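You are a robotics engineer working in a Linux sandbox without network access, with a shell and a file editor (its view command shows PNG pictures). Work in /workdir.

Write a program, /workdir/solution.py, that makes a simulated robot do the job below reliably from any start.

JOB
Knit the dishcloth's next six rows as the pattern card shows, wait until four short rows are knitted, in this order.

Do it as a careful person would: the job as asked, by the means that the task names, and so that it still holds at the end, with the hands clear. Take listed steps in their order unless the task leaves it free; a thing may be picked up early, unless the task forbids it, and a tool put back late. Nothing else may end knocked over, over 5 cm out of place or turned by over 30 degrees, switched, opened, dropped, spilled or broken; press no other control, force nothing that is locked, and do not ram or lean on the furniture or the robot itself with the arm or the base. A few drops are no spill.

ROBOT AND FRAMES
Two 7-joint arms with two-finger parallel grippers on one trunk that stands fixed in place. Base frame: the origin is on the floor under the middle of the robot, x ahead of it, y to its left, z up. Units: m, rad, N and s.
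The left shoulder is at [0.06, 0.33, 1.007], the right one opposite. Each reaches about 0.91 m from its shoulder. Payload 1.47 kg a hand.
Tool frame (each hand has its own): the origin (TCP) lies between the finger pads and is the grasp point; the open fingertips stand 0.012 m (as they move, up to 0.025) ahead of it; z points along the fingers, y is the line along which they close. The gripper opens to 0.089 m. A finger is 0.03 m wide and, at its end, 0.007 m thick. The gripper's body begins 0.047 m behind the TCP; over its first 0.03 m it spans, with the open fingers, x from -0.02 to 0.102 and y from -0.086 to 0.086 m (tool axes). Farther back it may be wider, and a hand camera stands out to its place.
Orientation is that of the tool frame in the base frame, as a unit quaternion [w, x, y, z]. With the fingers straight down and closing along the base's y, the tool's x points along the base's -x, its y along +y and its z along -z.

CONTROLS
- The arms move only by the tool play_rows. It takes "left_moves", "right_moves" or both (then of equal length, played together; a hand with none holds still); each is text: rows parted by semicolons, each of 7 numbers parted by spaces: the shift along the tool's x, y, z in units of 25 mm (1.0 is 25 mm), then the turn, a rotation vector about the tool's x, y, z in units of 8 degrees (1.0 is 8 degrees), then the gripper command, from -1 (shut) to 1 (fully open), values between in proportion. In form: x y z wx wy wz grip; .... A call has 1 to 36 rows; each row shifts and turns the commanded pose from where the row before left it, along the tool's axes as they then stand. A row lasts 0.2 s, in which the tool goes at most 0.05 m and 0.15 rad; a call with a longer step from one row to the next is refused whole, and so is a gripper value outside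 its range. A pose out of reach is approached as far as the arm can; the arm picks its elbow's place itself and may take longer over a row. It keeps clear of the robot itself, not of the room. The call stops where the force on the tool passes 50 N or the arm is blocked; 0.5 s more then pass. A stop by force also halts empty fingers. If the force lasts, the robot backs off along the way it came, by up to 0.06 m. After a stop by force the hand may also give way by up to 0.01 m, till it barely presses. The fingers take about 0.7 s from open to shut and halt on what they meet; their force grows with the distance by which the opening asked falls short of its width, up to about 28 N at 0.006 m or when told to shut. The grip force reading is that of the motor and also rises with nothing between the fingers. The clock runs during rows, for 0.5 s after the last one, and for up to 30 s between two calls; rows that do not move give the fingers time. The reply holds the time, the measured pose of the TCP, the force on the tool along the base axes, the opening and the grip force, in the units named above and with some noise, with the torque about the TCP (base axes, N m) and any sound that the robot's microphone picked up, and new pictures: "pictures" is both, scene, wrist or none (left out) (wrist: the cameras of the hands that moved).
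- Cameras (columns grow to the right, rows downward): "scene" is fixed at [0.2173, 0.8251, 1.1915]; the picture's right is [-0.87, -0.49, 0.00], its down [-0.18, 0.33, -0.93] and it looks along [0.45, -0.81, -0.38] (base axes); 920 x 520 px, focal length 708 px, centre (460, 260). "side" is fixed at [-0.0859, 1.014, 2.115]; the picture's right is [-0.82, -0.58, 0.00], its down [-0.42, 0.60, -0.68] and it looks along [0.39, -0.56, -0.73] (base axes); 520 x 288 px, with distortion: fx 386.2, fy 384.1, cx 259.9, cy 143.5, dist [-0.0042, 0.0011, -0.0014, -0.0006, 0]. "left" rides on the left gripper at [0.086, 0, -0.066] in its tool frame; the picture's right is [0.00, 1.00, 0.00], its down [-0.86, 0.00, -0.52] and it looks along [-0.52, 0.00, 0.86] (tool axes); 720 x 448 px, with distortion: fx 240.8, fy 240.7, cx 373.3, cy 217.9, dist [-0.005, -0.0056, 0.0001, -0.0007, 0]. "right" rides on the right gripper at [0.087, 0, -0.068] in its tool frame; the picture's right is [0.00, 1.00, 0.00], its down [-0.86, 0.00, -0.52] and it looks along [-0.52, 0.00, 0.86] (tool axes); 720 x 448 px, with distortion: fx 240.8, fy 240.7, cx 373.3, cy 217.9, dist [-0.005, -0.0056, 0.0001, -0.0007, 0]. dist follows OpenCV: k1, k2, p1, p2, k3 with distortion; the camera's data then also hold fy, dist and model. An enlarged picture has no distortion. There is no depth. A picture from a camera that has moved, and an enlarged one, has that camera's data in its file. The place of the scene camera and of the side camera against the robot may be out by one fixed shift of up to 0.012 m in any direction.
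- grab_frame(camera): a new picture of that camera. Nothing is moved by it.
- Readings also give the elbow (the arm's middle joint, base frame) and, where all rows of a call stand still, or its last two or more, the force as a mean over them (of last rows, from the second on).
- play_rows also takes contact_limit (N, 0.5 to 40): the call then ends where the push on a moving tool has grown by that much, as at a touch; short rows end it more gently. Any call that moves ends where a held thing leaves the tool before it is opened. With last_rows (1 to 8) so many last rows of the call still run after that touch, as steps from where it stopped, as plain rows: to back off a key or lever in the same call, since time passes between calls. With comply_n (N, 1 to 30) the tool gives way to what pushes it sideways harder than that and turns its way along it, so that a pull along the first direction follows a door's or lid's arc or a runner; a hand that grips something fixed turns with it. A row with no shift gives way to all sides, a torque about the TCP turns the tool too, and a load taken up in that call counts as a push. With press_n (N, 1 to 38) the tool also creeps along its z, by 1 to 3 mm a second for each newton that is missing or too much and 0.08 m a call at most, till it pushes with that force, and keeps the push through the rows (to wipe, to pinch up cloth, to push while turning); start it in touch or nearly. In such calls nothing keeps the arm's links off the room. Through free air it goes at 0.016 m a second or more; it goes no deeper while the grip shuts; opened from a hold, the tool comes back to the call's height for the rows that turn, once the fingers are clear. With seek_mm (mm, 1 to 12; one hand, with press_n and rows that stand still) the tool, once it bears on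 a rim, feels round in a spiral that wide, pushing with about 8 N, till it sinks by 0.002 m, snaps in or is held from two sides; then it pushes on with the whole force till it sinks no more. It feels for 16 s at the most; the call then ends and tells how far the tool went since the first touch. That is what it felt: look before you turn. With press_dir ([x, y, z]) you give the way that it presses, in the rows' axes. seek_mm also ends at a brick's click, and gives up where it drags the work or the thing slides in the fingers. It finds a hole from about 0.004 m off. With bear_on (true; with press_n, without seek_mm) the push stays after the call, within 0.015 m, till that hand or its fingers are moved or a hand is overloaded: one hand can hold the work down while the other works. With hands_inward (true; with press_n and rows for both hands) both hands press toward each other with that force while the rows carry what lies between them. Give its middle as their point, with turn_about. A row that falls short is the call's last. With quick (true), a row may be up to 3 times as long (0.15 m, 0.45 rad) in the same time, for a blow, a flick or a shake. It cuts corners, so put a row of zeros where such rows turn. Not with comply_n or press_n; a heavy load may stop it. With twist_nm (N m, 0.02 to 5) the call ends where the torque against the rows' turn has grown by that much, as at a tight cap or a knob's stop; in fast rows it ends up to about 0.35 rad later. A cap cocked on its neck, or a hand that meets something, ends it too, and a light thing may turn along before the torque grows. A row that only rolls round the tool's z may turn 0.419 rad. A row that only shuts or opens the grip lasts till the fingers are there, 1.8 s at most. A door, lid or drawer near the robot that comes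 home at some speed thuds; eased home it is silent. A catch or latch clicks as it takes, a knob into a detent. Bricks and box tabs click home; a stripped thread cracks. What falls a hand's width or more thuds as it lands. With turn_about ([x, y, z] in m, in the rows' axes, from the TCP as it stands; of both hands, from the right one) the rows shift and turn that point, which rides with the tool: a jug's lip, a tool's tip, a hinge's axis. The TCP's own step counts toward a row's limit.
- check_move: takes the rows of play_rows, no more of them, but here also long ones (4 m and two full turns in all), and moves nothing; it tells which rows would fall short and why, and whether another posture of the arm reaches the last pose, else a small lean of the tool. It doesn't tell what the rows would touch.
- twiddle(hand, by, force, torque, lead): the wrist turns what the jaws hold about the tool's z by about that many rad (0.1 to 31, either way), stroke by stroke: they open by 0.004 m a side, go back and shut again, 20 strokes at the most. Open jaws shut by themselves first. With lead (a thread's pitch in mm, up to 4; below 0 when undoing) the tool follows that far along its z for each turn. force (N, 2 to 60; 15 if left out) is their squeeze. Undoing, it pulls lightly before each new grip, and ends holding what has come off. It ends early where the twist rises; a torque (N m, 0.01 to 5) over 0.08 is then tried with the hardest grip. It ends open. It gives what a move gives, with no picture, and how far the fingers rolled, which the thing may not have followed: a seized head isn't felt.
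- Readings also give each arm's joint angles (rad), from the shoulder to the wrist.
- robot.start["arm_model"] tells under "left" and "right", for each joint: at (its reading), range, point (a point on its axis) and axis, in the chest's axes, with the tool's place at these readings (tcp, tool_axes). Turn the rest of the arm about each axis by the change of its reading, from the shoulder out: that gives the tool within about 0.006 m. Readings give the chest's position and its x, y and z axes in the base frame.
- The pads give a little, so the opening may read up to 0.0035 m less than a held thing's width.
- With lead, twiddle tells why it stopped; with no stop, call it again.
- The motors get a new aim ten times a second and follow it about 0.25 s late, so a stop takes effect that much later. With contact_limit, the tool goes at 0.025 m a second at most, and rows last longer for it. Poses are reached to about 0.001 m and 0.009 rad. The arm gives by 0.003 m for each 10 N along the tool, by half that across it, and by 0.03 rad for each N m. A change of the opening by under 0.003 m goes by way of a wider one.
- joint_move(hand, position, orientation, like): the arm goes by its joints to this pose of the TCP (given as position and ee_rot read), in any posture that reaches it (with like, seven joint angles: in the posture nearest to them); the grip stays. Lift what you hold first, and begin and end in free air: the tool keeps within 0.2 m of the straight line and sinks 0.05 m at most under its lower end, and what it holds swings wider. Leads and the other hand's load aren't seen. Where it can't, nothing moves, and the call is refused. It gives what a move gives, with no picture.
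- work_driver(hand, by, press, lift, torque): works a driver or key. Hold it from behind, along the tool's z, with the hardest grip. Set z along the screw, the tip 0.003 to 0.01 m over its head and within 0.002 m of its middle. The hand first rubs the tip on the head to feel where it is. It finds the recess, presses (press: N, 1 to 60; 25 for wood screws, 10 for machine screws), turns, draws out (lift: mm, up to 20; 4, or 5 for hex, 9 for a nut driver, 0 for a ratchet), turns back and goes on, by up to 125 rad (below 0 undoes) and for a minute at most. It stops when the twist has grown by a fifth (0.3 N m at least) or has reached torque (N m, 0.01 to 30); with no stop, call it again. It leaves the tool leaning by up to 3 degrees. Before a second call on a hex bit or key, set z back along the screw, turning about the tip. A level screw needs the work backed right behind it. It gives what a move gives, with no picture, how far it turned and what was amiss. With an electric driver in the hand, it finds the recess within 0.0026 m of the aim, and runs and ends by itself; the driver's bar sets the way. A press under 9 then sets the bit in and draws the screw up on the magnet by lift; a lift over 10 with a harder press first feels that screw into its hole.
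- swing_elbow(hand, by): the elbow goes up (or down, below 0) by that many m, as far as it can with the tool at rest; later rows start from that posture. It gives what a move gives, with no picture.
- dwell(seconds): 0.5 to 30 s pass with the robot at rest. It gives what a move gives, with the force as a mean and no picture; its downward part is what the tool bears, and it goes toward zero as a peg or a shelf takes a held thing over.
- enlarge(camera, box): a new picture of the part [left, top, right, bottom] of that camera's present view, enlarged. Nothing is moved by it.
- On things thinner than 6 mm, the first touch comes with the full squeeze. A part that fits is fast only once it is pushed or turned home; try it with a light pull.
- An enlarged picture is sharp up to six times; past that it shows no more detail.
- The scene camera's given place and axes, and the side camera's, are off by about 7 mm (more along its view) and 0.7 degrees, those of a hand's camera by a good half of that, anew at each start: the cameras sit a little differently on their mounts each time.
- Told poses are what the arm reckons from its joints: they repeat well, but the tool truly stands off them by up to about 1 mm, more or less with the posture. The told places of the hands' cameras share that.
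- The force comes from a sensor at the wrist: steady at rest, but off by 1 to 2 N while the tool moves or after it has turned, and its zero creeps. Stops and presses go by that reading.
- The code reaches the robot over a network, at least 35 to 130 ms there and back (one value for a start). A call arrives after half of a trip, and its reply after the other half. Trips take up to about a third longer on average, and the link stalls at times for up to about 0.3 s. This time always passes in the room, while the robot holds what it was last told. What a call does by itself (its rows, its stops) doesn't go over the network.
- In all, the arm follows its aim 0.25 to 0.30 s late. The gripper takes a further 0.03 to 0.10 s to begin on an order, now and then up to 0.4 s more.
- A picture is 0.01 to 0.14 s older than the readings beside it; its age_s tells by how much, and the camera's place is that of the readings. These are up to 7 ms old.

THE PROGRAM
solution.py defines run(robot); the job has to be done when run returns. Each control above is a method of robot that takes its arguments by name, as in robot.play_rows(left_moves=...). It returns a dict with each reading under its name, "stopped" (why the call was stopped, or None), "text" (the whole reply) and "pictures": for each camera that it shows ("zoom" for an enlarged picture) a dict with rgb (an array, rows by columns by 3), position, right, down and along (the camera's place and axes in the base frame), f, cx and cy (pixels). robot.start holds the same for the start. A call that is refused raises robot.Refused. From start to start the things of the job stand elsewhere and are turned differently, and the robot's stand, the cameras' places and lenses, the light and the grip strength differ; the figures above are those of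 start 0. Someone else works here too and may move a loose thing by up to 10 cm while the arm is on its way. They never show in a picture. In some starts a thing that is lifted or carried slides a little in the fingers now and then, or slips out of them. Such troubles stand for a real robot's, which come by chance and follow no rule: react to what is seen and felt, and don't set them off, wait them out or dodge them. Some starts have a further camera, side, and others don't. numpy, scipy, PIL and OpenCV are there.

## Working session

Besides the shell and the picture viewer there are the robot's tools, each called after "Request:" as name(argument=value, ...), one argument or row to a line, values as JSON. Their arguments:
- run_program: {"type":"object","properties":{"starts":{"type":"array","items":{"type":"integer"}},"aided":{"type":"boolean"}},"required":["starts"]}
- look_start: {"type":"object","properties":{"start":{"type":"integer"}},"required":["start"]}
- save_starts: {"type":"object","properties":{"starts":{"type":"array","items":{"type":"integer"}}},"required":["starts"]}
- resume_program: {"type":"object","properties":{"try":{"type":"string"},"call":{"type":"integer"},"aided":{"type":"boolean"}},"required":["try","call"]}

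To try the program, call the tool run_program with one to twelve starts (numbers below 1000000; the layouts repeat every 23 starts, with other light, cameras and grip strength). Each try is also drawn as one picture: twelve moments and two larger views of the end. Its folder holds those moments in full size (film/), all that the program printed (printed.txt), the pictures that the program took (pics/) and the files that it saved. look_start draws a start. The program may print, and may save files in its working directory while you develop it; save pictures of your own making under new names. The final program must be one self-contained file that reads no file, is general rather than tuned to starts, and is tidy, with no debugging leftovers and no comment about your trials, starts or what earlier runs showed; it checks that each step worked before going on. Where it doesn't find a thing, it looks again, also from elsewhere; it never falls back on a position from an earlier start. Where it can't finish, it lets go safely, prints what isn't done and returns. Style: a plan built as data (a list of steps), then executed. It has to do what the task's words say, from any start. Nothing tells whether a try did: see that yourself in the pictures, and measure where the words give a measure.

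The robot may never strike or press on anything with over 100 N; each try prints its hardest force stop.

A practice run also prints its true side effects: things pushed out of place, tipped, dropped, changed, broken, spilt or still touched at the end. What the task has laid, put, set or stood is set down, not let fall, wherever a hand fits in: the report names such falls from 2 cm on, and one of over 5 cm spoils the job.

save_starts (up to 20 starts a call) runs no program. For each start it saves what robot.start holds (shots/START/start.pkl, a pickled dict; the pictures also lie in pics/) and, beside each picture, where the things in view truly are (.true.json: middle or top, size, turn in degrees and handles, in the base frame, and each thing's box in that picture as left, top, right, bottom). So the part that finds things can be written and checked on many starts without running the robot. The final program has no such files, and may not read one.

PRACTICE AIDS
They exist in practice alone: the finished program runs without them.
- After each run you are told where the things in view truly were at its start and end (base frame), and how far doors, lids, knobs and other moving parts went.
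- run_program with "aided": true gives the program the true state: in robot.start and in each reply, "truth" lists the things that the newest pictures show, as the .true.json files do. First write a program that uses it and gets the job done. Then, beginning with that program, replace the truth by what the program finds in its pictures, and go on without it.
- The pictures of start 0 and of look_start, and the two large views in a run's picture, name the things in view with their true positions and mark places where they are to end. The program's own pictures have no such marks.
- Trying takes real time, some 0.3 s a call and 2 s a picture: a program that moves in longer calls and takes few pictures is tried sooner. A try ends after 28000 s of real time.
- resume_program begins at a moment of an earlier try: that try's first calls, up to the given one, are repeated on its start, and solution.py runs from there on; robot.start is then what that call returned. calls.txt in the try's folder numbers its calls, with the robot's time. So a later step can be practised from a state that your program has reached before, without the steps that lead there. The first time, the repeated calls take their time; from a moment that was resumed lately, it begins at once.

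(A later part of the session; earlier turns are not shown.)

View /workdir/pics/m0.png

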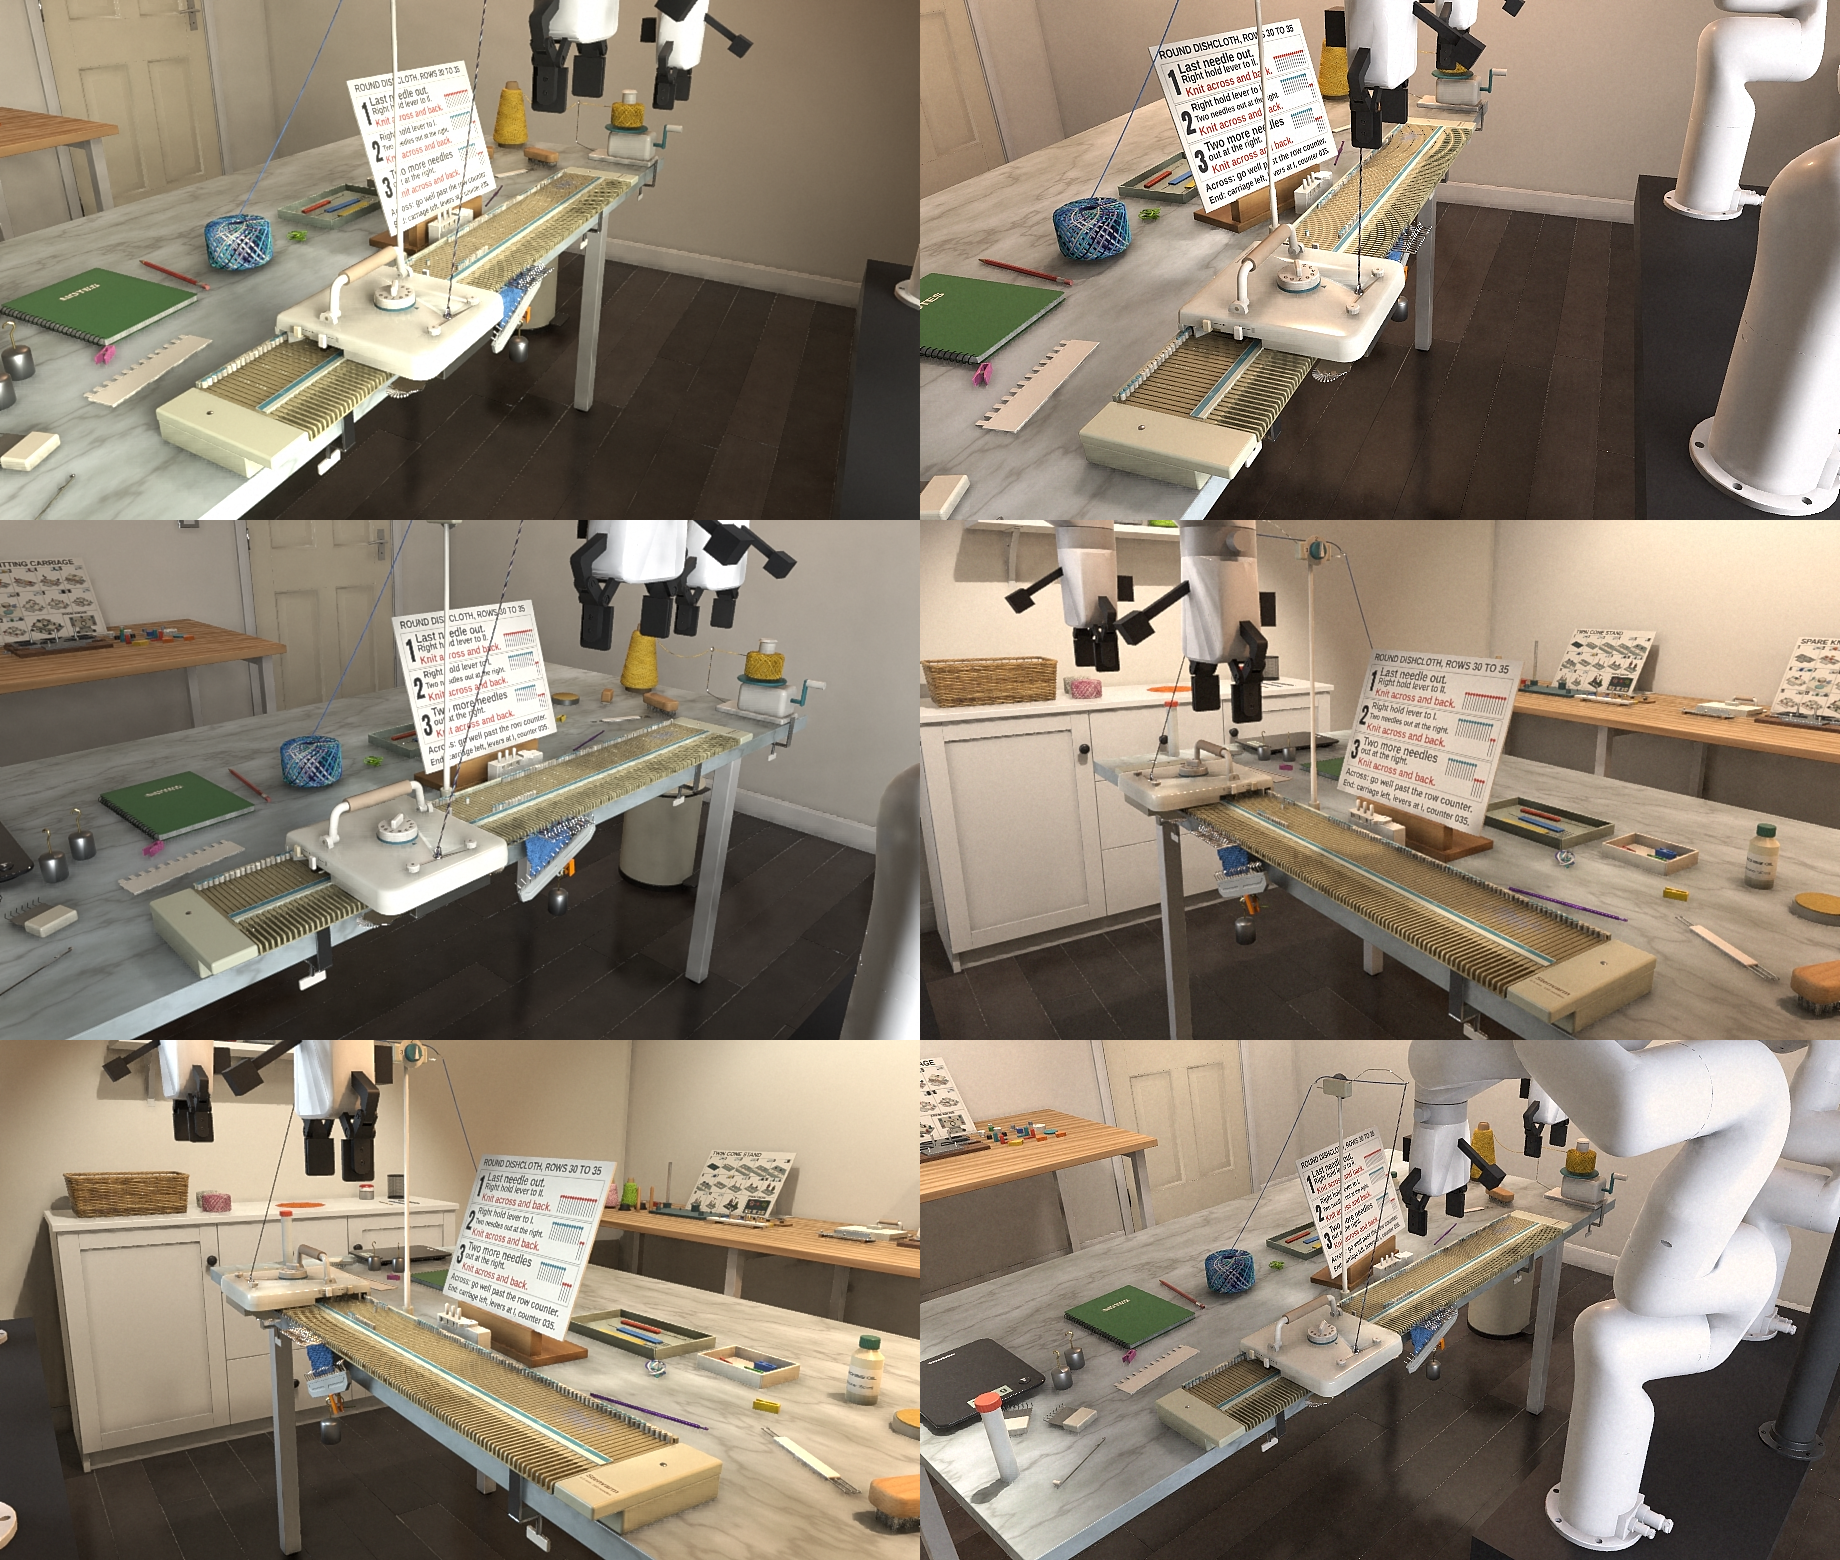

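View /workdir/pics/m1.png

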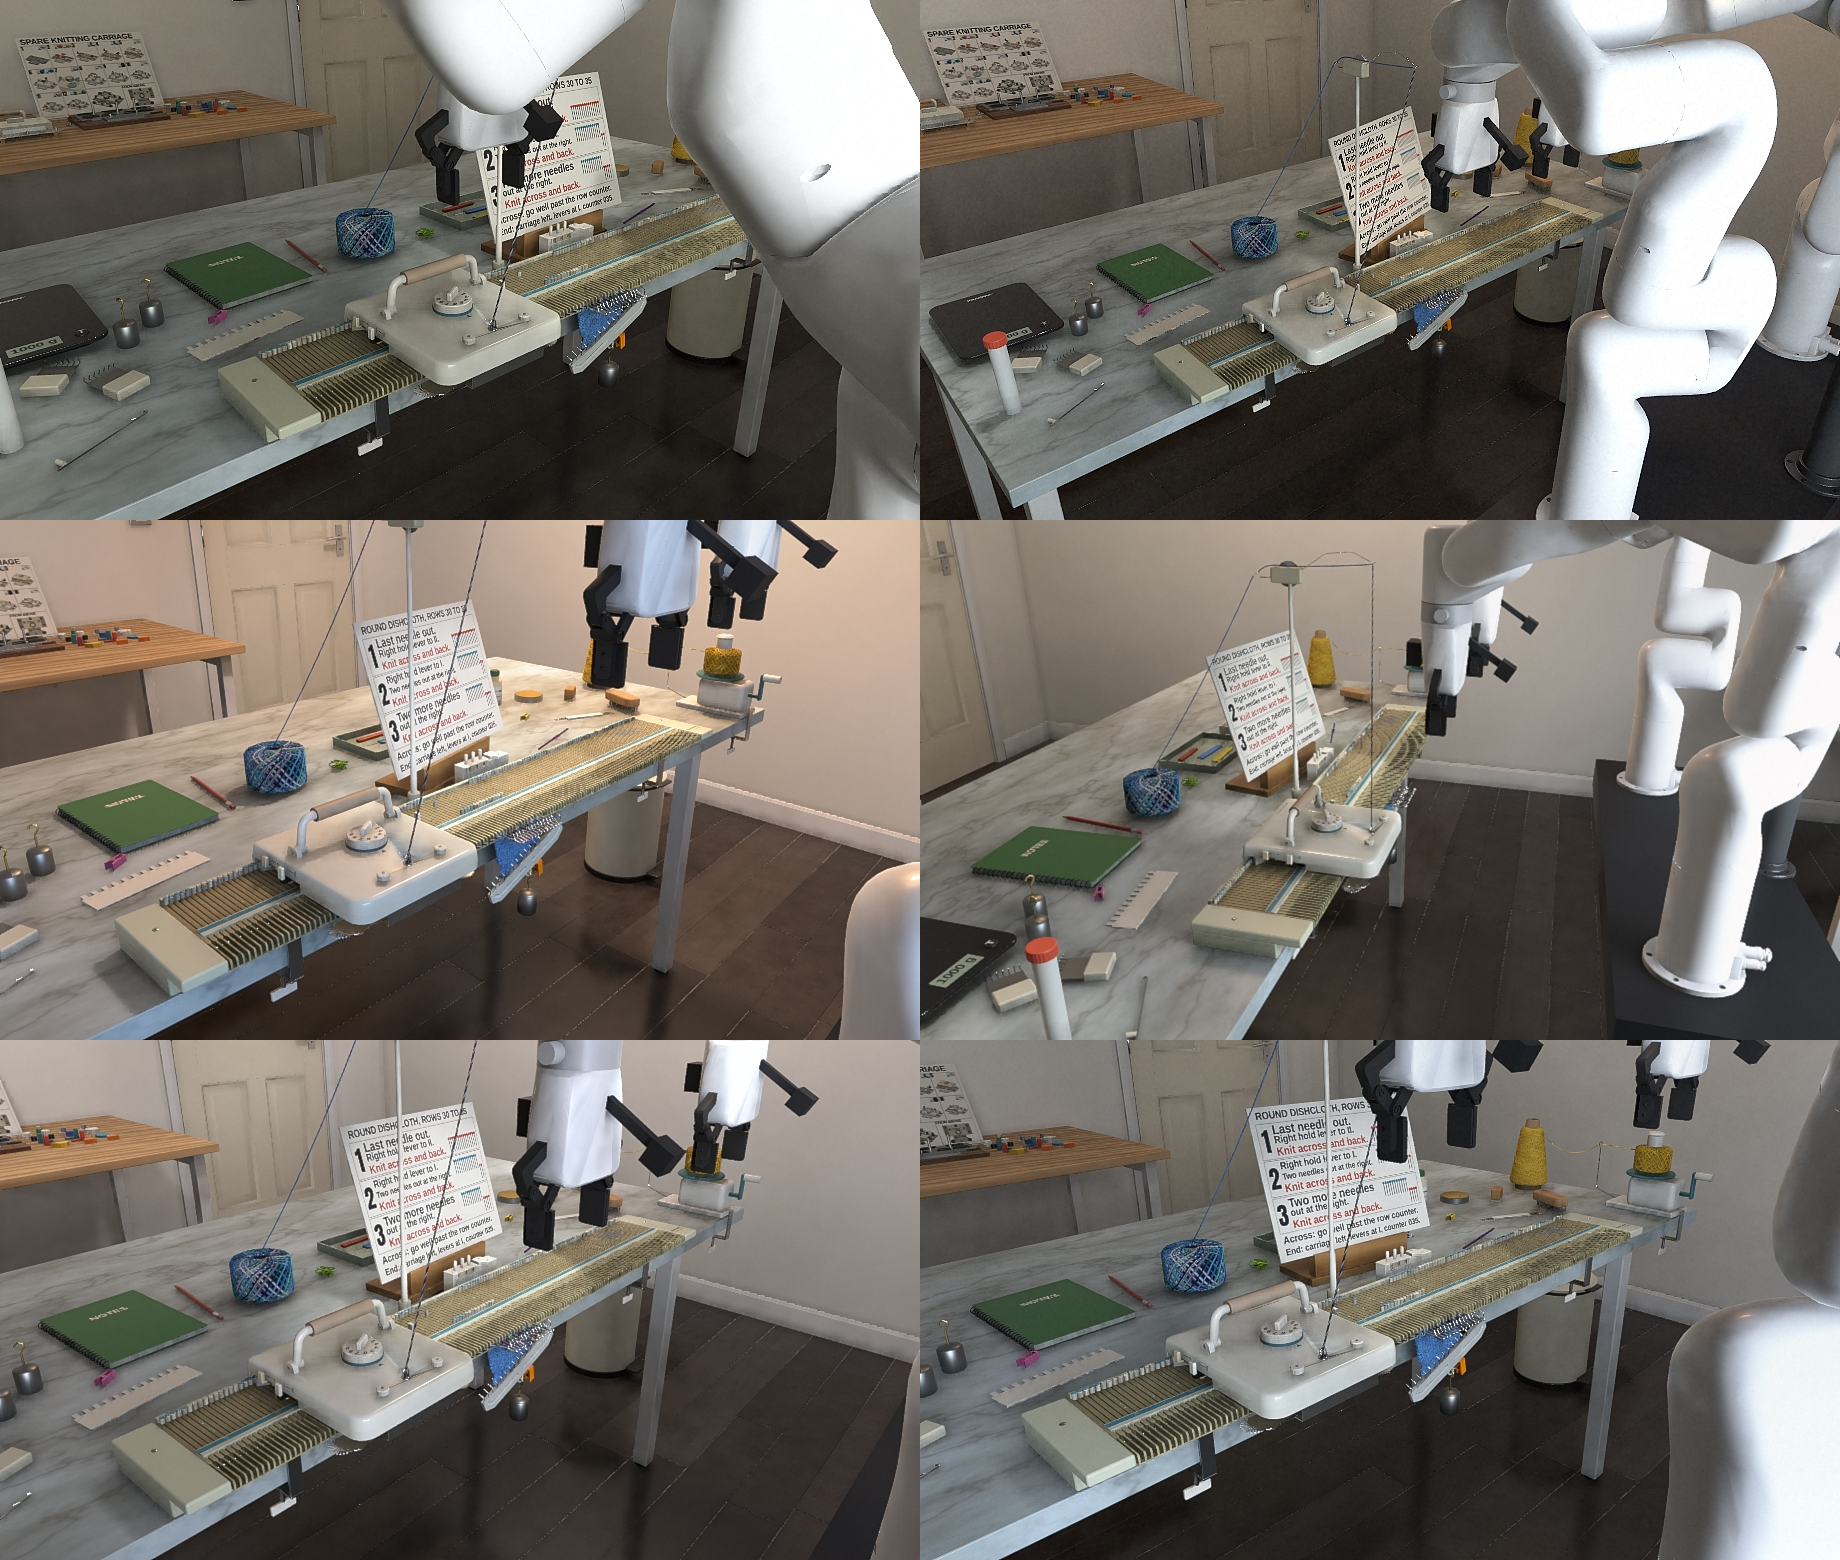

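```bash
cd /workdir; cat > solution.py <<'EOF'
import numpy as np, json
def run(robot):
    print(json.dumps(robot.start.get('truth'))[:300])
    r=robot.enlarge(camera='scene', box=[400,120,620,340])
    print(r['text'])
    print({k:(v if k!='rgb' else v.shape) for k,v in r['pictures']['zoom'].items()})
    r=robot.enlarge(camera='scene', box=[500,160,610,290])
    r=robot.enlarge(camera='scene', box=[190,200,370,320])
    r=robot.enlarge(camera='scene', box=[270,260,500,400])
    r=robot.enlarge(camera='left', box=[150,150,400,300])
    print({k:(v if k!='rgb' else v.shape) for k,v in r['pictures']['zoom'].items()})
    r=robot.enlarge(camera='left', box=[330,130,570,300])
    print(r.keys())
    print(json.dumps(r.get('truth')))
EOF
```

```text
(no output)
```

Request:
run_program(
  starts=[3],
  aided=true,
)

```text
start 3: the program ran to its end; ended at 0 s after 6 calls; force stops 0; side effects: none; picture: runs/002_start3/film.png
truly, at the start (base frame, m): knitting machine middle [0.625, -0.05, 0.736], turned -90.0 degrees; stitch dial middle [0.601, 0.226, 0.834], turned to 120.0 degrees (shut 0.0, open 240.0); carriage handle middle [0.637, 0.226, 0.861], turned to 0.0 degrees (shut 0.0, open 80.0); carriage middle [0.594, 0.226, 0.813], slid to -0.276 (shut -0.44, open 0.44); twenty-fourth right needle middle [0.656, -0.203, 0.795], slid to 0.0 (shut 0.0, open 0.07); twenty-fifth right needle middle [0.656, -0.209, 0.795], slid to 0.0 (shut 0.0, open 0.07); twenty-third right needle middle [0.656, -0.196, 0.795], slid to 0.0 (shut 0.0, open 0.07); twenty-sixth right needle middle [0.656, -0.216, 0.795], slid to 0.0 (shut 0.0, open 0.07); twenty-second right needle middle [0.656, -0.19, 0.795], slid to 0.0 (shut 0.0, open 0.07); twenty-seventh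 right needle middle [0.656, -0.222, 0.795], slid to 0.0 (shut 0.0, open 0.07); twenty-first right needle middle [0.656, -0.183, 0.795], slid to 0.0 (shut 0.0, open 0.07); twenty-eighth right needle middle [0.656, -0.229, 0.795], slid to 0.0 (shut 0.0, open 0.07); twentieth right needle middle [0.656, -0.177, 0.795], slid to 0.0 (shut 0.0, open 0.07); twenty-ninth right needle middle [0.656, -0.235, 0.795], slid to 0.0 (shut 0.0, open 0.07); nineteenth right needle middle [0.656, -0.17, 0.795], slid to 0.0 (shut 0.0, open 0.07); thirtieth right needle middle [0.656, -0.242, 0.795], slid to 0.0 (shut 0.0, open 0.07)
truly, at the end (base frame, m): knitting machine middle [0.625, -0.05, 0.736], turned -90.0 degrees; stitch dial middle [0.601, 0.226, 0.834], turned to 120.0 degrees (shut 0.0, open 240.0); carriage handle middle [0.637, 0.226, 0.861], turned to 0.0 degrees (shut 0.0, open 80.0); carriage middle [0.594, 0.226, 0.813], slid to -0.276 (shut -0.44, open 0.44); twenty-fourth right needle middle [0.656, -0.203, 0.795], slid to 0.0 (shut 0.0, open 0.07); twenty-fifth right needle middle [0.656, -0.209, 0.795], slid to 0.0 (shut 0.0, open 0.07); twenty-third right needle middle [0.656, -0.196, 0.795], slid to 0.0 (shut 0.0, open 0.07); twenty-sixth right needle middle [0.656, -0.216, 0.795], slid to 0.0 (shut 0.0, open 0.07); twenty-second right needle middle [0.656, -0.19, 0.795], slid to 0.0 (shut 0.0, open 0.07); twenty-seventh right needle middle [0.656, -0.222, 0.795], slid to 0.0 (shut 0.0, open 0.07); twenty-first right needle middle [0.656, -0.183, 0.795], slid to 0.0 (shut 0.0, open 0.07); twenty-eighth right needle middle [0.656, -0.229, 0.795], slid to 0.0 (shut 0.0, open 0.07); twentieth right needle middle [0.656, -0.177, 0.795], slid to 0.0 (shut 0.0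, open 0.07); twenty-ninth right needle middle [0.656, -0.235, 0.795], slid to 0.0 (shut 0.0, open 0.07); nineteenth right needle middle [0.656, -0.17, 0.795], slid to 0.0 (shut 0.0, open 0.07); thirtieth right needle middle [0.656, -0.242, 0.795], slid to 0.0 (shut 0.0, open 0.07)
truly, parts that move: stitch dial turns from 0 (shut) to 240 (open) degrees: 120 at the start, 120 to 120 on the way, 120 at the end; carriage handle turns from 0 (shut) to 80 (open) degrees: 0 at the start, 0 to 0 on the way, 0 at the end; carriage slides from -440 (shut) to 440 (open) mm: -276 at the start, -276 to -276 on the way, -276 at the end; twenty-fourth right needle slides from 0 (shut) to 70 (open) mm: 0 at the start, 0 to 0 on the way, 0 at the end; twenty-fifth right needle slides from 0 (shut) to 70 (open) mm: 0 at the start, 0 to 0 on the way, 0 at the end; twenty-third right needle slides from 0 (shut) to 70 (open) mm: 0 at the start, 0 to 0 on the way, 0 at the end; twenty-sixth right needle slides from 0 (shut) to 70 (open) mm: 0 at the start, 0 to 0 on the way, 0 at the end; twenty-second right needle slides from 0 (shut) to 70 (open) mm: 0 at the start, 0 to 0 on the way, 0 at the end
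: 0, "foot_top_z": [0.671, 0.8]}, {"name": "stitch dial", "centre": [0.601, 0.226, 0.834], "handles": [[0.601, 0.226, 0.845]], "moves": "turns", "axis": [0.0, 0.0, 1.0], "pivot": [0.601, 0.226, 0.83], "now": 120.0, "shut_open": [0.0, 240.0]}, {"name": "carriage handle", "centre": [0.637, 0.226, 0.861], "handles": [[0.637, 0.226, 0.867]], "moves": "turns", "axis": [0.0, 1.0, 0.0], "pivot": [0.637, 0.226, 0.831], "now": 0.0, "shut_open": [0.0, 80.0]}, {"name": "carriage", "centre": [0.594, 0.226, 0.813], "handles": [[0.498, 0.226, 0.817]], "moves": "slides", "axis": [0.0, -1.0, 0.0], "now": -0.276, "shut_open": [-0.44, 0.44]}, {"name": "twenty-fourth right needle", "centre": [0.656, -0.203, 0.795], "moves": "slides", "axis": [-1.0, 0.0, 0.0], "now": 0.0, "shut_open": [0.0, 0.07]}, {"name": "twenty-fifth right needle", "centre": [0.656, -0.209, 0.795], "moves": "slides", "axis": [-1.0, 0.0, 0.0], "now": 0.0, "shut_open": [0.0, 0.07]}, {"name": "twenty-third right needle", "centre": [0.656, -0.196, 0.795], "moves": "slides", "axis": [-1.0, 0.0, 0.0], "now": 0.0, "shut_open": [0.0, 0.07]}, {"name": "twenty-sixth right needle", "centre": [0.656, -0.216, 0.795], "moves": "slides", "axis": [-1.0, 0.0, 0.0], "now": 0.0, "shut_open": [0.0, 0.07]}, {"name": "twenty-second right needle", "centre": [0.656, -0.19, 0.795], "moves": "slides", "axis": [-1.0, 0.0, 0.0], "now": 0.0, "shut_open": [0.0, 0.07]}, {"name": "twenty-seventh right needle", "centre": [0.656, -0.222, 0.795], "moves": "slides", "axis": [-1.0, 0.0, 0.0], "now": 0.0, "shut_open": [0.0, 0.07]}, {"name": "twenty-first right needle", "centre": [0.656, -0.183, 0.795], "moves": "slides", "axis": [-1.0, 0.0, 0.0], "now": 0.0, "shut_open": [0.0, 0.07]}, {"name": "twenty-eighth right needle", "centre": [0.656, -0.229, 0.795],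 "moves": "slides", "axis": [-1.0, 0.0, 0.0], "now": 0.0, "shut_open": [0.0, 0.07]}, {"name": "twentieth right needle", "centre": [0.656, -0.177, 0.795], "moves": "slides", "axis": [-1.0, 0.0, 0.0], "now": 0.0, "shut_open": [0.0, 0.07]}, {"name": "twenty-ninth right needle", "centre": [0.656, -0.235, 0.795], "moves": "slides", "axis": [-1.0, 0.0, 0.0], "now": 0.0, "shut_open": [0.0, 0.07]}, {"name": "nineteenth right needle", "centre": [0.656, -0.17, 0.795], "moves": "slides", "axis": [-1.0, 0.0, 0.0], "now": 0.0, "shut_open": [0.0, 0.07]}, {"name": "thirtieth right needle", "centre": [0.656, -0.242, 0.795], "moves": "slides", "axis": [-1.0, 0.0, 0.0], "now": 0.0, "shut_open": [0.0, 0.07]}]
```

```bash
cd /workdir; ls -R runs | head -50; head -c 2500 runs/002_start3/printed.txt; cat runs/002_start3/calls.txt
```

```text
runs:
002_start3

runs/002_start3:
calls.txt
film
film.png
pics
printed.txt
solution.py

runs/002_start3/film:
00_0s.png
01_0s.png
02_0s.png
03_0s.png
04_0s.png
05_0s.png
06_0s.png
07_0s.png
08_0s.png
09_0s.png
10_0s.png
11_0s.png

runs/002_start3/pics:
000_left.json
000_left.png
000_right.json
000_right.png
000_scene.json
000_scene.png
000_side.json
000_side.png
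001_zoom.json
001_zoom.png
002_zoom.json
002_zoom.png
003_zoom.json
003_zoom.png
004_zoom.json
004_zoom.png
005_zoom.json
005_zoom.png
006_zoom.json
006_zoom.png
[{"name": "knitting machine", "centre": [0.625, -0.05, 0.736], "size": [1.075, 0.153, 0.129], "yaw": -90.0, "tilt": 0, "foot_top_z": [0.671, 0.8]}, {"name": "stitch dial", "centre": [0.601, 0.226, 0.834], "handles": [[0.601, 0.226, 0.845]], "moves": "turns", "axis": [0.0, 0.0, 1.0], "pivot": [0.601,
2.36 times; it has an f, cx and cy of its own
{'position': array([ 0.131 , -0.9181,  1.1153]), 'right': array([ 0.8   , -0.6001,  0.    ]), 'down': array([-0.1481, -0.1974, -0.9691]), 'along': array([ 0.5815,  0.7752, -0.2468]), 'f': 1688.4, 'cx': 341.8, 'cy': 330.9, 'age_s': 0.11, 'rgb': (520, 920, 3)}
{'position': array([0.3489, 0.1549, 1.0982]), 'right': array([-1.0e-04,  1.0e+00,  1.2e-03]), 'down': array([ 8.563e-01, -6.000e-04,  5.164e-01]), 'along': array([ 0.5164,  0.0011, -0.8563]), 'f': 688.1, 'cx': 643.4, 'cy': 204.4, 'age_s': 0.094, 'rgb': (450, 720, 3)}
dict_keys(['stopped', 'text', '2.62 times; it has an f, cx and cy of its own', 'truth', 'pictures'])
[{"name": "knitting machine", "centre": [0.625, -0.05, 0.736], "size": [1.075, 0.153, 0.129], "yaw": -90.0, "tilt": 0, "foot_top_z": [0.671, 0.8]}, {"name": "stitch dial", "centre": [0.601, 0.226, 0.834], "handles": [[0.601, 0.226, 0.845]], "moves": "turns", "axis": [0.0, 0.0, 1.0], "pivot": [0.601, 0.226, 0.83], "now": 120.0, "shut_open": [0.0, 240.0]}, {"name": "carriage handle", "centre": [0.637, 0.226, 0.861], "handles": [[0.637, 0.226, 0.867]], "moves": "turns", "axis": [0.0, 1.0, 0.0], "pivot": [0.637, 0.226, 0.831], "now": 0.0, "shut_open": [0.0, 80.0]}, {"name": "carriage", "centre": [0.594, 0.226, 0.813], "handles": [[0.498, 0.226, 0.817]], "moves":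 "slides", "axis": [0.0, -1.0, 0.0], "now": -0.276, "shut_open": [-0.44, 0.44]}, {"name": "twenty-fourth right needle", "centre": [0.656, -0.203, 0.795], "moves": "slides", "axis": [-1.0, 0.0, 0.0], "now": 0.0, "shut_open": [0.0, 0.07]}, {"name": "twenty-fifth right needle", "centre": [0.656, -0.209, 0.795], "moves": "slides", "axis": [-1.0, 0.0, 0.0], "now": 0.0, "shut_open": [0.0, 0.07]}, {"name": "twenty-third right needle", "centre": [0.656, -0.196, 0.795], "moves": "slides", "axis": [-1.0, 0.0, 0.0], "now": 0.0, "shut_open": [0.0, 0.07]}, {"name": "twenty-sixth right needle", "centre": [0.656, -0.216, 0.795], "moves": "slides", "axis": [-1.0, 0.0, 0.0], "now": 0.0, "shut_open": [0.0, 0.07]}, {"name": "twenty-second right needle", "centre": [0.656, -0.19, 0.795], "moves": "slides", "axis": [-1.0, 0.0, 0.0], "now": 0.0, "shut_open": [0.0, 0.07]1 0.1 s enlarge
2 0.1 s enlarge
3 0.2 s enlarge
4 0.3 s enlarge
5 0.3 s enlarge
6 0.4 s enlarge
```

View /workdir/runs/002_start3/pics/001_zoom.png

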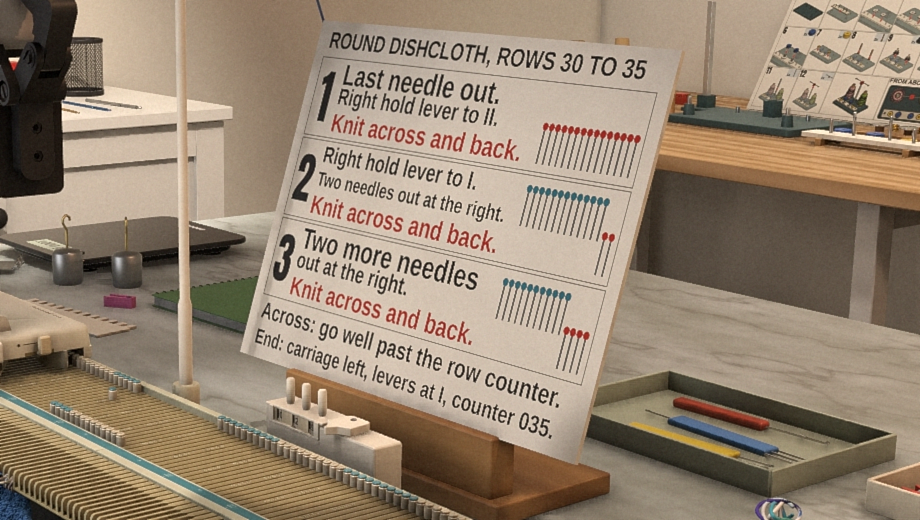

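View /workdir/runs/002_start3/pics/002_zoom.png

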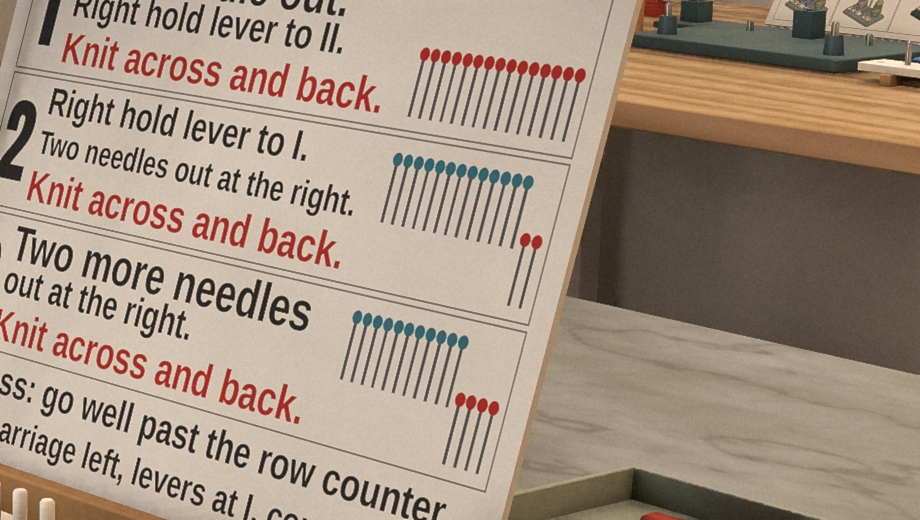

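View /workdir/runs/002_start3/pics/003_zoom.png

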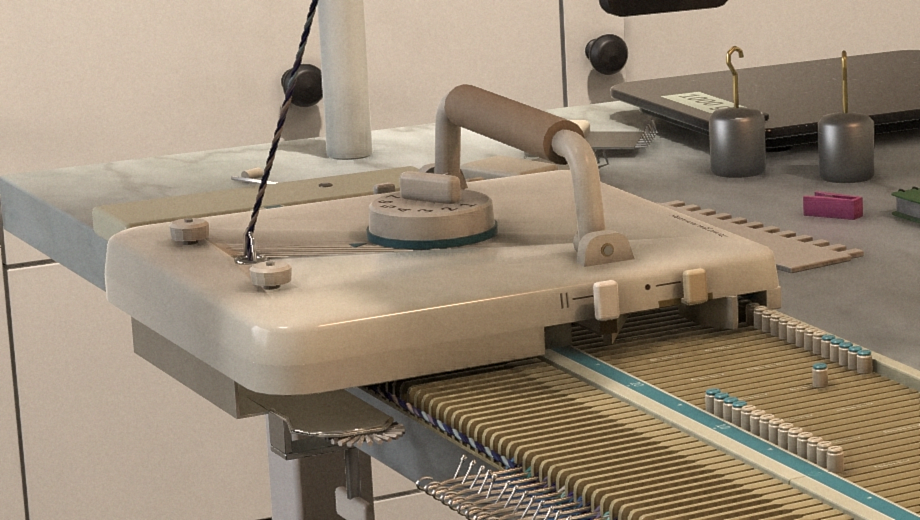

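View /workdir/runs/002_start3/pics/004_zoom.png

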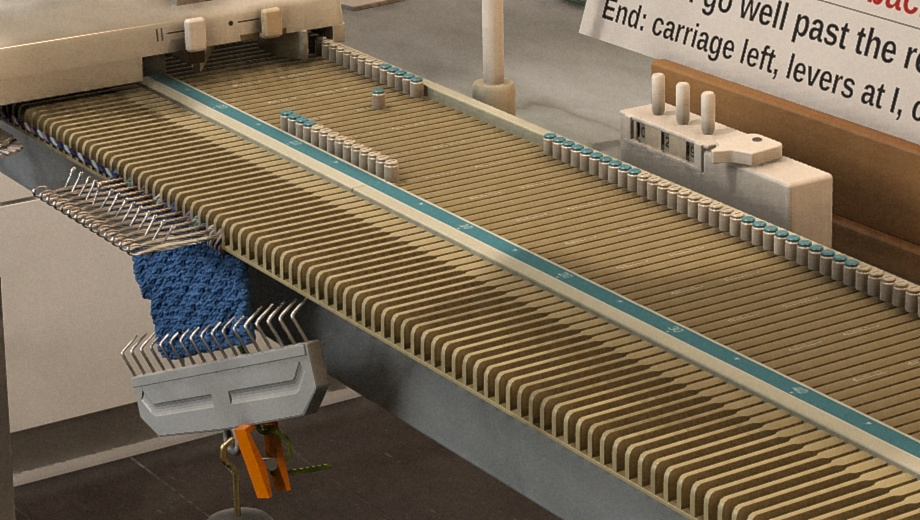

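View /workdir/runs/002_start3/pics/005_zoom.png

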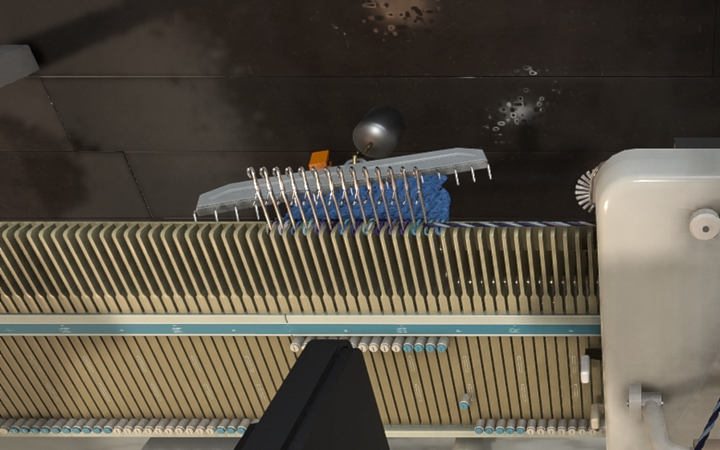

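View /workdir/runs/002_start3/pics/006_zoom.png

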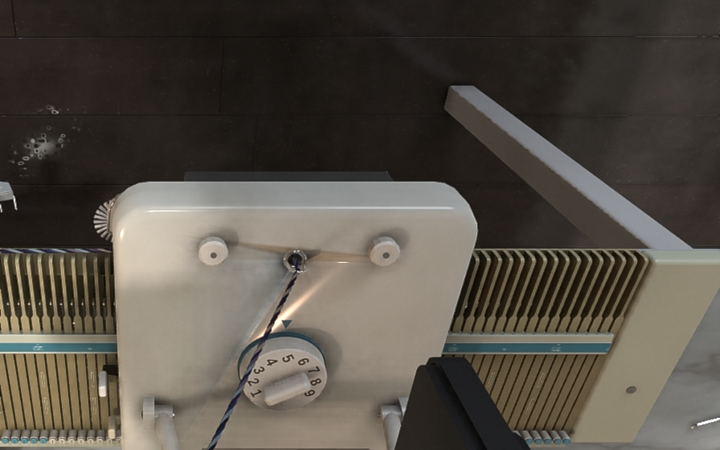

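```bash
mkdir -p /workdir/dev; cd /workdir; cat > dev/lib.py <<'EOF'
import numpy as np, json, pickle
from scipy.spatial.transform import Rotation as Rot
def quat2R(q): return Rot.from_quat([q[1],q[2],q[3],q[0]]).as_matrix()
def R2quat(R):
    q=Rot.from_matrix(R).as_quat(); return [q[3],q[0],q[1],q[2]]
DOWN=np.array([[-1.,0,0],[0,1,0],[0,0,-1]])
def rot(ax,deg): return Rot.from_euler(ax,deg,degrees=True).as_matrix()
def ori(yaw=0,lean=0,side=0):
    # lean>0: fingers point away from robot ; side>0: fingers point to +y
    return rot('x',side)@rot('y',-lean)@rot('z',yaw)@DOWN
class Dev:
    def __init__(s,robot):
        s.r=robot; s.st=dict(robot.start)
        s.grip={h:min(1,max(-1,s.st[h+'_opening']/0.0888*2-1)) for h in('left','right')}
    def pose(s,h): return np.array(s.st[h+'_position']),quat2R(s.st[h+'_ee_rot'])
    def rows(s,h,pts,step=0.04,turn=0.13,hold=0):
        p,R=s.pose(h); out=[]
        for (q,Q,g) in pts:
            q=p if q is None else np.array(q,float); Q=R if Q is None else Q
            if g is not None: s.grip[h]=g
            rv=Rot.from_matrix(R.T@Q).as_rotvec()
            n=max(1,int(np.ceil(max(np.linalg.norm(q-p)/step,np.linalg.norm(rv)/turn))))
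            d=(q-p)/n; dR=Rot.from_rotvec(rv/n).as_matrix()
            for i in range(n):
                out.append(list(R.T@d/0.025)+list(np.degrees(rv/n)/8)+[s.grip[h]]); R=R@dR
            p=q
        out+=[[0]*6+[s.grip[h]]]*hold
        return out
    def txt(s,rows): return '; '.join(' '.join('%.5f'%v for v in r) for r in rows)
    def go(s,h,p=None,R=None,g=None,step=0.04,hold=0,quiet=False,**kw):
        return s.path(h,[(p,R,g)],step,hold,quiet,**kw)
    def path(s,h,pts,step=0.04,hold=0,quiet=False,**kw):
        rows=s.rows(h,pts,step,hold=hold)
        for i in range(0,len(rows),36):
            r=s.r.play_rows(**{h+'_moves':s.txt(rows[i:i+36])},**kw); s.st.update(r)
            if r['stopped']: break
        if not quiet: print(h,'t=%.1f'%r['time'],'aim',None if pts[-1][0] is None else np.round(pts[-1][0],4),'at',r[h+'_position'],'F',r[h+'_contact_force'],'open',r[h+'_opening'],r[h+'_grip_force'],'stop',r['stopped'],[l for l in r['text'].split('\n') if 'sound' in l or 'heard' in l])
        return r
    def check(s,h,pts):
        g=dict(s.grip); rows=s.rows(h,pts,step=0.1,turn=0.4); s.grip=g
        return s.r.check_move(**{h+'_moves':s.txt(rows)})['text']
    def zoom_at(s,cam,P,half):
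        if cam in('left','right'):
            p,R=s.pose(cam); c0=s.cam0(cam); pos=p+R@c0[0]; A=R@c0[1]; c=c0[2]
        else:
            c=s.fixed(cam); pos=c['position']; A=np.array([c['right'],c['down'],c['along']]).T
        v=A.T@(np.array(P)-pos); u=c['cx']+c['f']*v[0]/v[2]; w=c['cy']+c['f']*v[1]/v[2]
        H,W=c['rgb'].shape[:2]
        hw=min(W/2,max(W/12,c['f']*half/v[2])); hh=hw*H/W
        u=np.clip(u,hw,W-hw); w=np.clip(w,hh,H-hh)
        return s.r.enlarge(camera=cam,box=[int(u-hw),int(w-hh),int(u+hw),int(w+hh)])
    def fixed(s,cam):
        if not hasattr(s,'_f'): s._f={}
        if cam not in s._f:
            s._f[cam]=s.r.start['pictures'][cam] if cam in s.r.start.get('pictures',{}) else s.r.grab_frame(camera=cam)['pictures'][cam]
        return s._f[cam]
    def cam0(s,cam):
        if not hasattr(s,'_c'): s._c={}
        if cam not in s._c:
            if cam in s.r.start.get('pictures',{}):
                c=s.r.start['pictures'][cam]; p=np.array(s.r.start[cam+'_position']); R=quat2R(s.r.start[cam+'_ee_rot'])
            else:
                c=s.r.grab_frame(camera=cam)['pictures'][cam]; p,R=s.pose(cam)
            s._c[cam]=(R.T@(c['position']-p),R.T@np.array([c['right'],c['down'],c['along']]).T,c)
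        return s._c[cam]
def show_truth(r):
    T=r.get('truth') or []
    print('  truth:',[(t['name'].replace(' needle',''),t.get('now')) for t in T if 'now' in t and not('needle' in t['name'] and t['now']==0)])
EOF
cat > dev/e1.py <<'EOF'
def run(robot):
    d=Dev(robot)
    M=np.array([t for t in robot.start['truth'] if t['name']=='knitting machine'][0]['centre']); M[2]=0
    r=d.go('right',M+[-0.12,-0.12,0.98],ori()); print(r['text'])
    r=d.go('right',M+[-0.03,-0.10,0.90],ori(0,20),pictures='wrist'); show_truth(r)
    d.zoom_at('right',M+[0.09,-0.09,0.82],0.07)
    r=d.go('right',M+[-0.15,-0.22,0.98],ori())
    r=d.go('left',M+[-0.16,0.08,0.95],ori())
    r=d.go('left',M+[-0.12,0.06,0.88],ori(0,30),pictures='wrist'); show_truth(r)
    d.zoom_at('left',M+[0.03,0.05,0.80],0.07)
    d.zoom_at('left',M+[0.0,0.17,0.82],0.05)
    r=d.go('left',M+[-0.12,0.06,0.88],ori(0,30),g=-1,hold=3,pictures='wrist'); show_truth(r)
    d.zoom_at('left',M+[-0.12,0.06,0.88],0.04)
    d.zoom_at('scene',M+[-0.12,0.06,0.90],0.1)
    d.zoom_at('scene',M+[-0.15,0.06,0.98],0.3)
    r=d.go('left',M+[-0.14,0.06,0.90],ori(90,0),g=-1,hold=3,pictures='both'); show_truth(r)
    d.zoom_at('scene',M+[-0.14,0.06,0.91],0.1)
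    d.zoom_at('scene',M+[-0.15,0.06,0.98],0.3)
    r=d.go('left',g=-0.4,hold=3)
    d.zoom_at('scene',M+[-0.14,0.06,0.91],0.1)
    print(r['text'])
EOF
cat dev/lib.py dev/e1.py > solution.py
```

```text
(no output)
```

Request:
run_program(
  starts=[3],
  aided=true,
)

```text
start 3: the program ran to its end; ended at 16 s after 17 calls; force stops 0; side effects: none; picture: runs/003_start3/film.png
truly, at the start (base frame, m): knitting machine middle [0.625, -0.05, 0.736], turned -90.0 degrees; stitch dial middle [0.601, 0.226, 0.834], turned to 120.0 degrees (shut 0.0, open 240.0); carriage handle middle [0.637, 0.226, 0.861], turned to 0.0 degrees (shut 0.0, open 80.0); carriage middle [0.594, 0.226, 0.813], slid to -0.276 (shut -0.44, open 0.44); twenty-fourth right needle middle [0.656, -0.203, 0.795], slid to 0.0 (shut 0.0, open 0.07); twenty-fifth right needle middle [0.656, -0.209, 0.795], slid to 0.0 (shut 0.0, open 0.07); twenty-third right needle middle [0.656, -0.196, 0.795], slid to 0.0 (shut 0.0, open 0.07); twenty-sixth right needle middle [0.656, -0.216, 0.795], slid to 0.0 (shut 0.0, open 0.07); twenty-second right needle middle [0.656, -0.19, 0.795], slid to 0.0 (shut 0.0, open 0.07); twenty-seventh right needle middle [0.656, -0.222, 0.795], slid to 0.0 (shut 0.0, open 0.07); twenty-first right needle middle [0.656, -0.183, 0.795], slid to 0.0 (shut 0.0, open 0.07); twenty-eighth right needle middle [0.656, -0.229, 0.795], slid to 0.0 (shut 0.0, open 0.07); twentieth right needle middle [0.656, -0.177, 0.795], slid to 0.0 (shut 0.0, open 0.07); twenty-ninth right needle middle [0.656, -0.235, 0.795], slid to 0.0 (shut 0.0, open 0.07); nineteenth right needle middle [0.656, -0.17, 0.795], slid to 0.0 (shut 0.0, open 0.07); thirtieth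 right needle middle [0.656, -0.242, 0.795], slid to 0.0 (shut 0.0, open 0.07)
truly, at the end (base frame, m): knitting machine middle [0.625, -0.05, 0.736], turned -90.0 degrees; tenth left needle middle [0.586, 0.012, 0.795], slid to 0.0695 (shut 0.0, open 0.07); ninth left needle middle [0.586, 0.005, 0.795], slid to 0.0695 (shut 0.0, open 0.07); eleventh left needle middle [0.586, 0.018, 0.795], slid to 0.0695 (shut 0.0, open 0.07); eighth left needle middle [0.586, -0.001, 0.795], slid to 0.0695 (shut 0.0, open 0.07); twelfth left needle middle [0.586, 0.025, 0.795], slid to 0.0695 (shut 0.0, open 0.07); seventh left needle middle [0.586, -0.008, 0.795], slid to 0.0695 (shut 0.0, open 0.07); thirteenth left needle middle [0.586, 0.031, 0.795], slid to 0.0695 (shut 0.0, open 0.07); sixth left needle middle [0.586, -0.014, 0.795], slid to 0.0695 (shut 0.0, open 0.07); fourteenth left needle middle [0.586, 0.038, 0.795], slid to 0.0695 (shut 0.0, open 0.07); fifth left needle middle [0.586, -0.021, 0.795], slid to 0.0695 (shut 0.0, open 0.07); fourth left needle middle [0.586, -0.027, 0.795], slid to 0.0695 (shut 0.0, open 0.07); third left needle middle [0.586, -0.034, 0.795], slid to 0.0695 (shut 0.0, open 0.07); second left needle middle [0.586, -0.04, 0.795], slid to 0.0695 (shut 0.0, open 0.07); first left needle middle [0.586, -0.047, 0.795], slid to 0.0695 (shut 0.0, open 0.07); knitting middle [0.557, -0.002, 0.756], its own corners [[0.558, 0.028, 0.717], [0.557, -0.053, 0.745], [0.558, -0.05, 0.781], [0.558, 0.046, 0.781]], 18% lying open
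truly, parts that move: stitch dial turns from 0 (shut) to 240 (open) degrees: 120 at the start, 120 to 120 on the way, 120 at the end; carriage handle turns from 0 (shut) to 80 (open) degrees: 0 at the start, 0 to 0 on the way, 0 at the end; carriage slides from -440 (shut) to 440 (open) mm: -276 at the start, -276 to -276 on the way, -276 at the end; twenty-fourth right needle slides from 0 (shut) to 70 (open) mm: 0 at the start, 0 to 0 on the way, 0 at the end; twenty-fifth right needle slides from 0 (shut) to 70 (open) mm: 0 at the start, 0 to 0 on the way, 0 at the end; twenty-third right needle slides from 0 (shut) to 70 (open) mm: 0 at the start, 0 to 0 on the way, 0 at the end; twenty-sixth right needle slides from 0 (shut) to 70 (open) mm: 0 at the start, 0 to 0 on the way, 0 at the end; twenty-second right needle slides from 0 (shut) to 70 (open) mm: 0 at the start, 0 to 0 on the way, 0 at the end
('ninth left latch', 127.0), ('eighth left latch', 125.0), ('twelfth left latch', 124.0), ('seventh left latch', 128.0), ('thirteenth left latch', 121.0), ('sixth left latch', 126.0), ('fourteenth left latch', 118.0), ('fifth left latch', 124.0), ('fourth left latch', 127.0), ('third left latch', 122.0), ('second left latch', 125.0), ('first left latch', 130.0), ('tenth left', 0.0695)]
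left t=10.6 aim [0.505 0.01  0.88 ] at [0.5047, 0.0092, 0.8804] F [-0.1, 0.7, 0.5] open 0.0 22.9 stop None []
  truth: [('tenth left latch', 112.0), ('eleventh left latch', 120.0), ('ninth left latch', 127.0), ('eighth left latch', 125.0), ('twelfth left latch', 124.0), ('seventh left latch', 128.0), ('thirteenth left latch', 121.0), ('sixth left latch', 126.0), ('fourteenth left latch', 118.0), ('fifth left latch', 124.0), ('fourth left latch', 127.0), ('third left latch', 122.0), ('second left latch', 125.0), ('first left latch', 130.0), ('tenth left', 0.0695)]
left t=14.6 aim [0.485 0.01  0.9  ] at [0.4845, 0.0105, 0.9001] F [-0.6, -6.0, 0.4] open 0.0 22.0 stop None []
  truth: [('tenth left latch', 112.0), ('eleventh left latch', 120.0), ('ninth left latch', 127.0), ('eighth left latch', 125.0), ('twelfth left latch', 124.0), ('thirteenth left latch', 121.0), ('seventh left latch', 128.0), ('fourteenth left latch', 118.0), ('sixth left latch', 126.0), ('fifth left latch', 124.0), ('fourth left latch', 127.0), ('third left latch', 122.0), ('second left latch', 125.0), ('first left latch', 130.0), ('tenth left', 0.0695)]
left t=16.3 aim None at [0.4845, 0.0105, 0.9001] F [-0.5, -6.0, 0.5] open 0.0267 0.0 stop None []
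time: 16.3
left_position: [0.4845, 0.0105, 0.9001]
left_ee_rot: [-0.001, 0.707, -0.707, 0.001]
left_contact_force: [-0.5, -6.0, 0.5]
left_mean force: [-0.49, -5.8, 0.38]
left_ft_torque: [0.88, -0.11, 0.0]
left_opening: 0.0267
left_grip_force: 0.0
left_joint angles: [0.864, 0.274, -0.237, 1.901, 0.075, 0.97, -0.977]
left_elbow: [0.1531, 0.2401, 1.2751]
right_position: [0.4742, -0.2701, 0.9796]
right_ee_rot: [0.002, 0.003, 1.0, 0.001]
right_contact_force: [0.1, 0.2, -0.3]
right_mean force: [0.19, 0.19, -0.3]
right_ft_torque: [-0.03, 0.01, 0.01]
right_opening: 0.0888
right_grip_force: 0.0
right_joint angles: [1.464, -0.513, -1.143, 2.173, -0.492, 1.236, -2.588]
right_elbow: [0.0939, -0.4591, 1.2731]
left joints allow a turn about the tool's z of: [2.094, -4.538]
chest position: [0.0, -0.0001, 1.007]
chest axes: [[1.0, 0.0, 0.0], [0.0, 1.0, 0.0], [0.0, 0.0, 1.0]]
```

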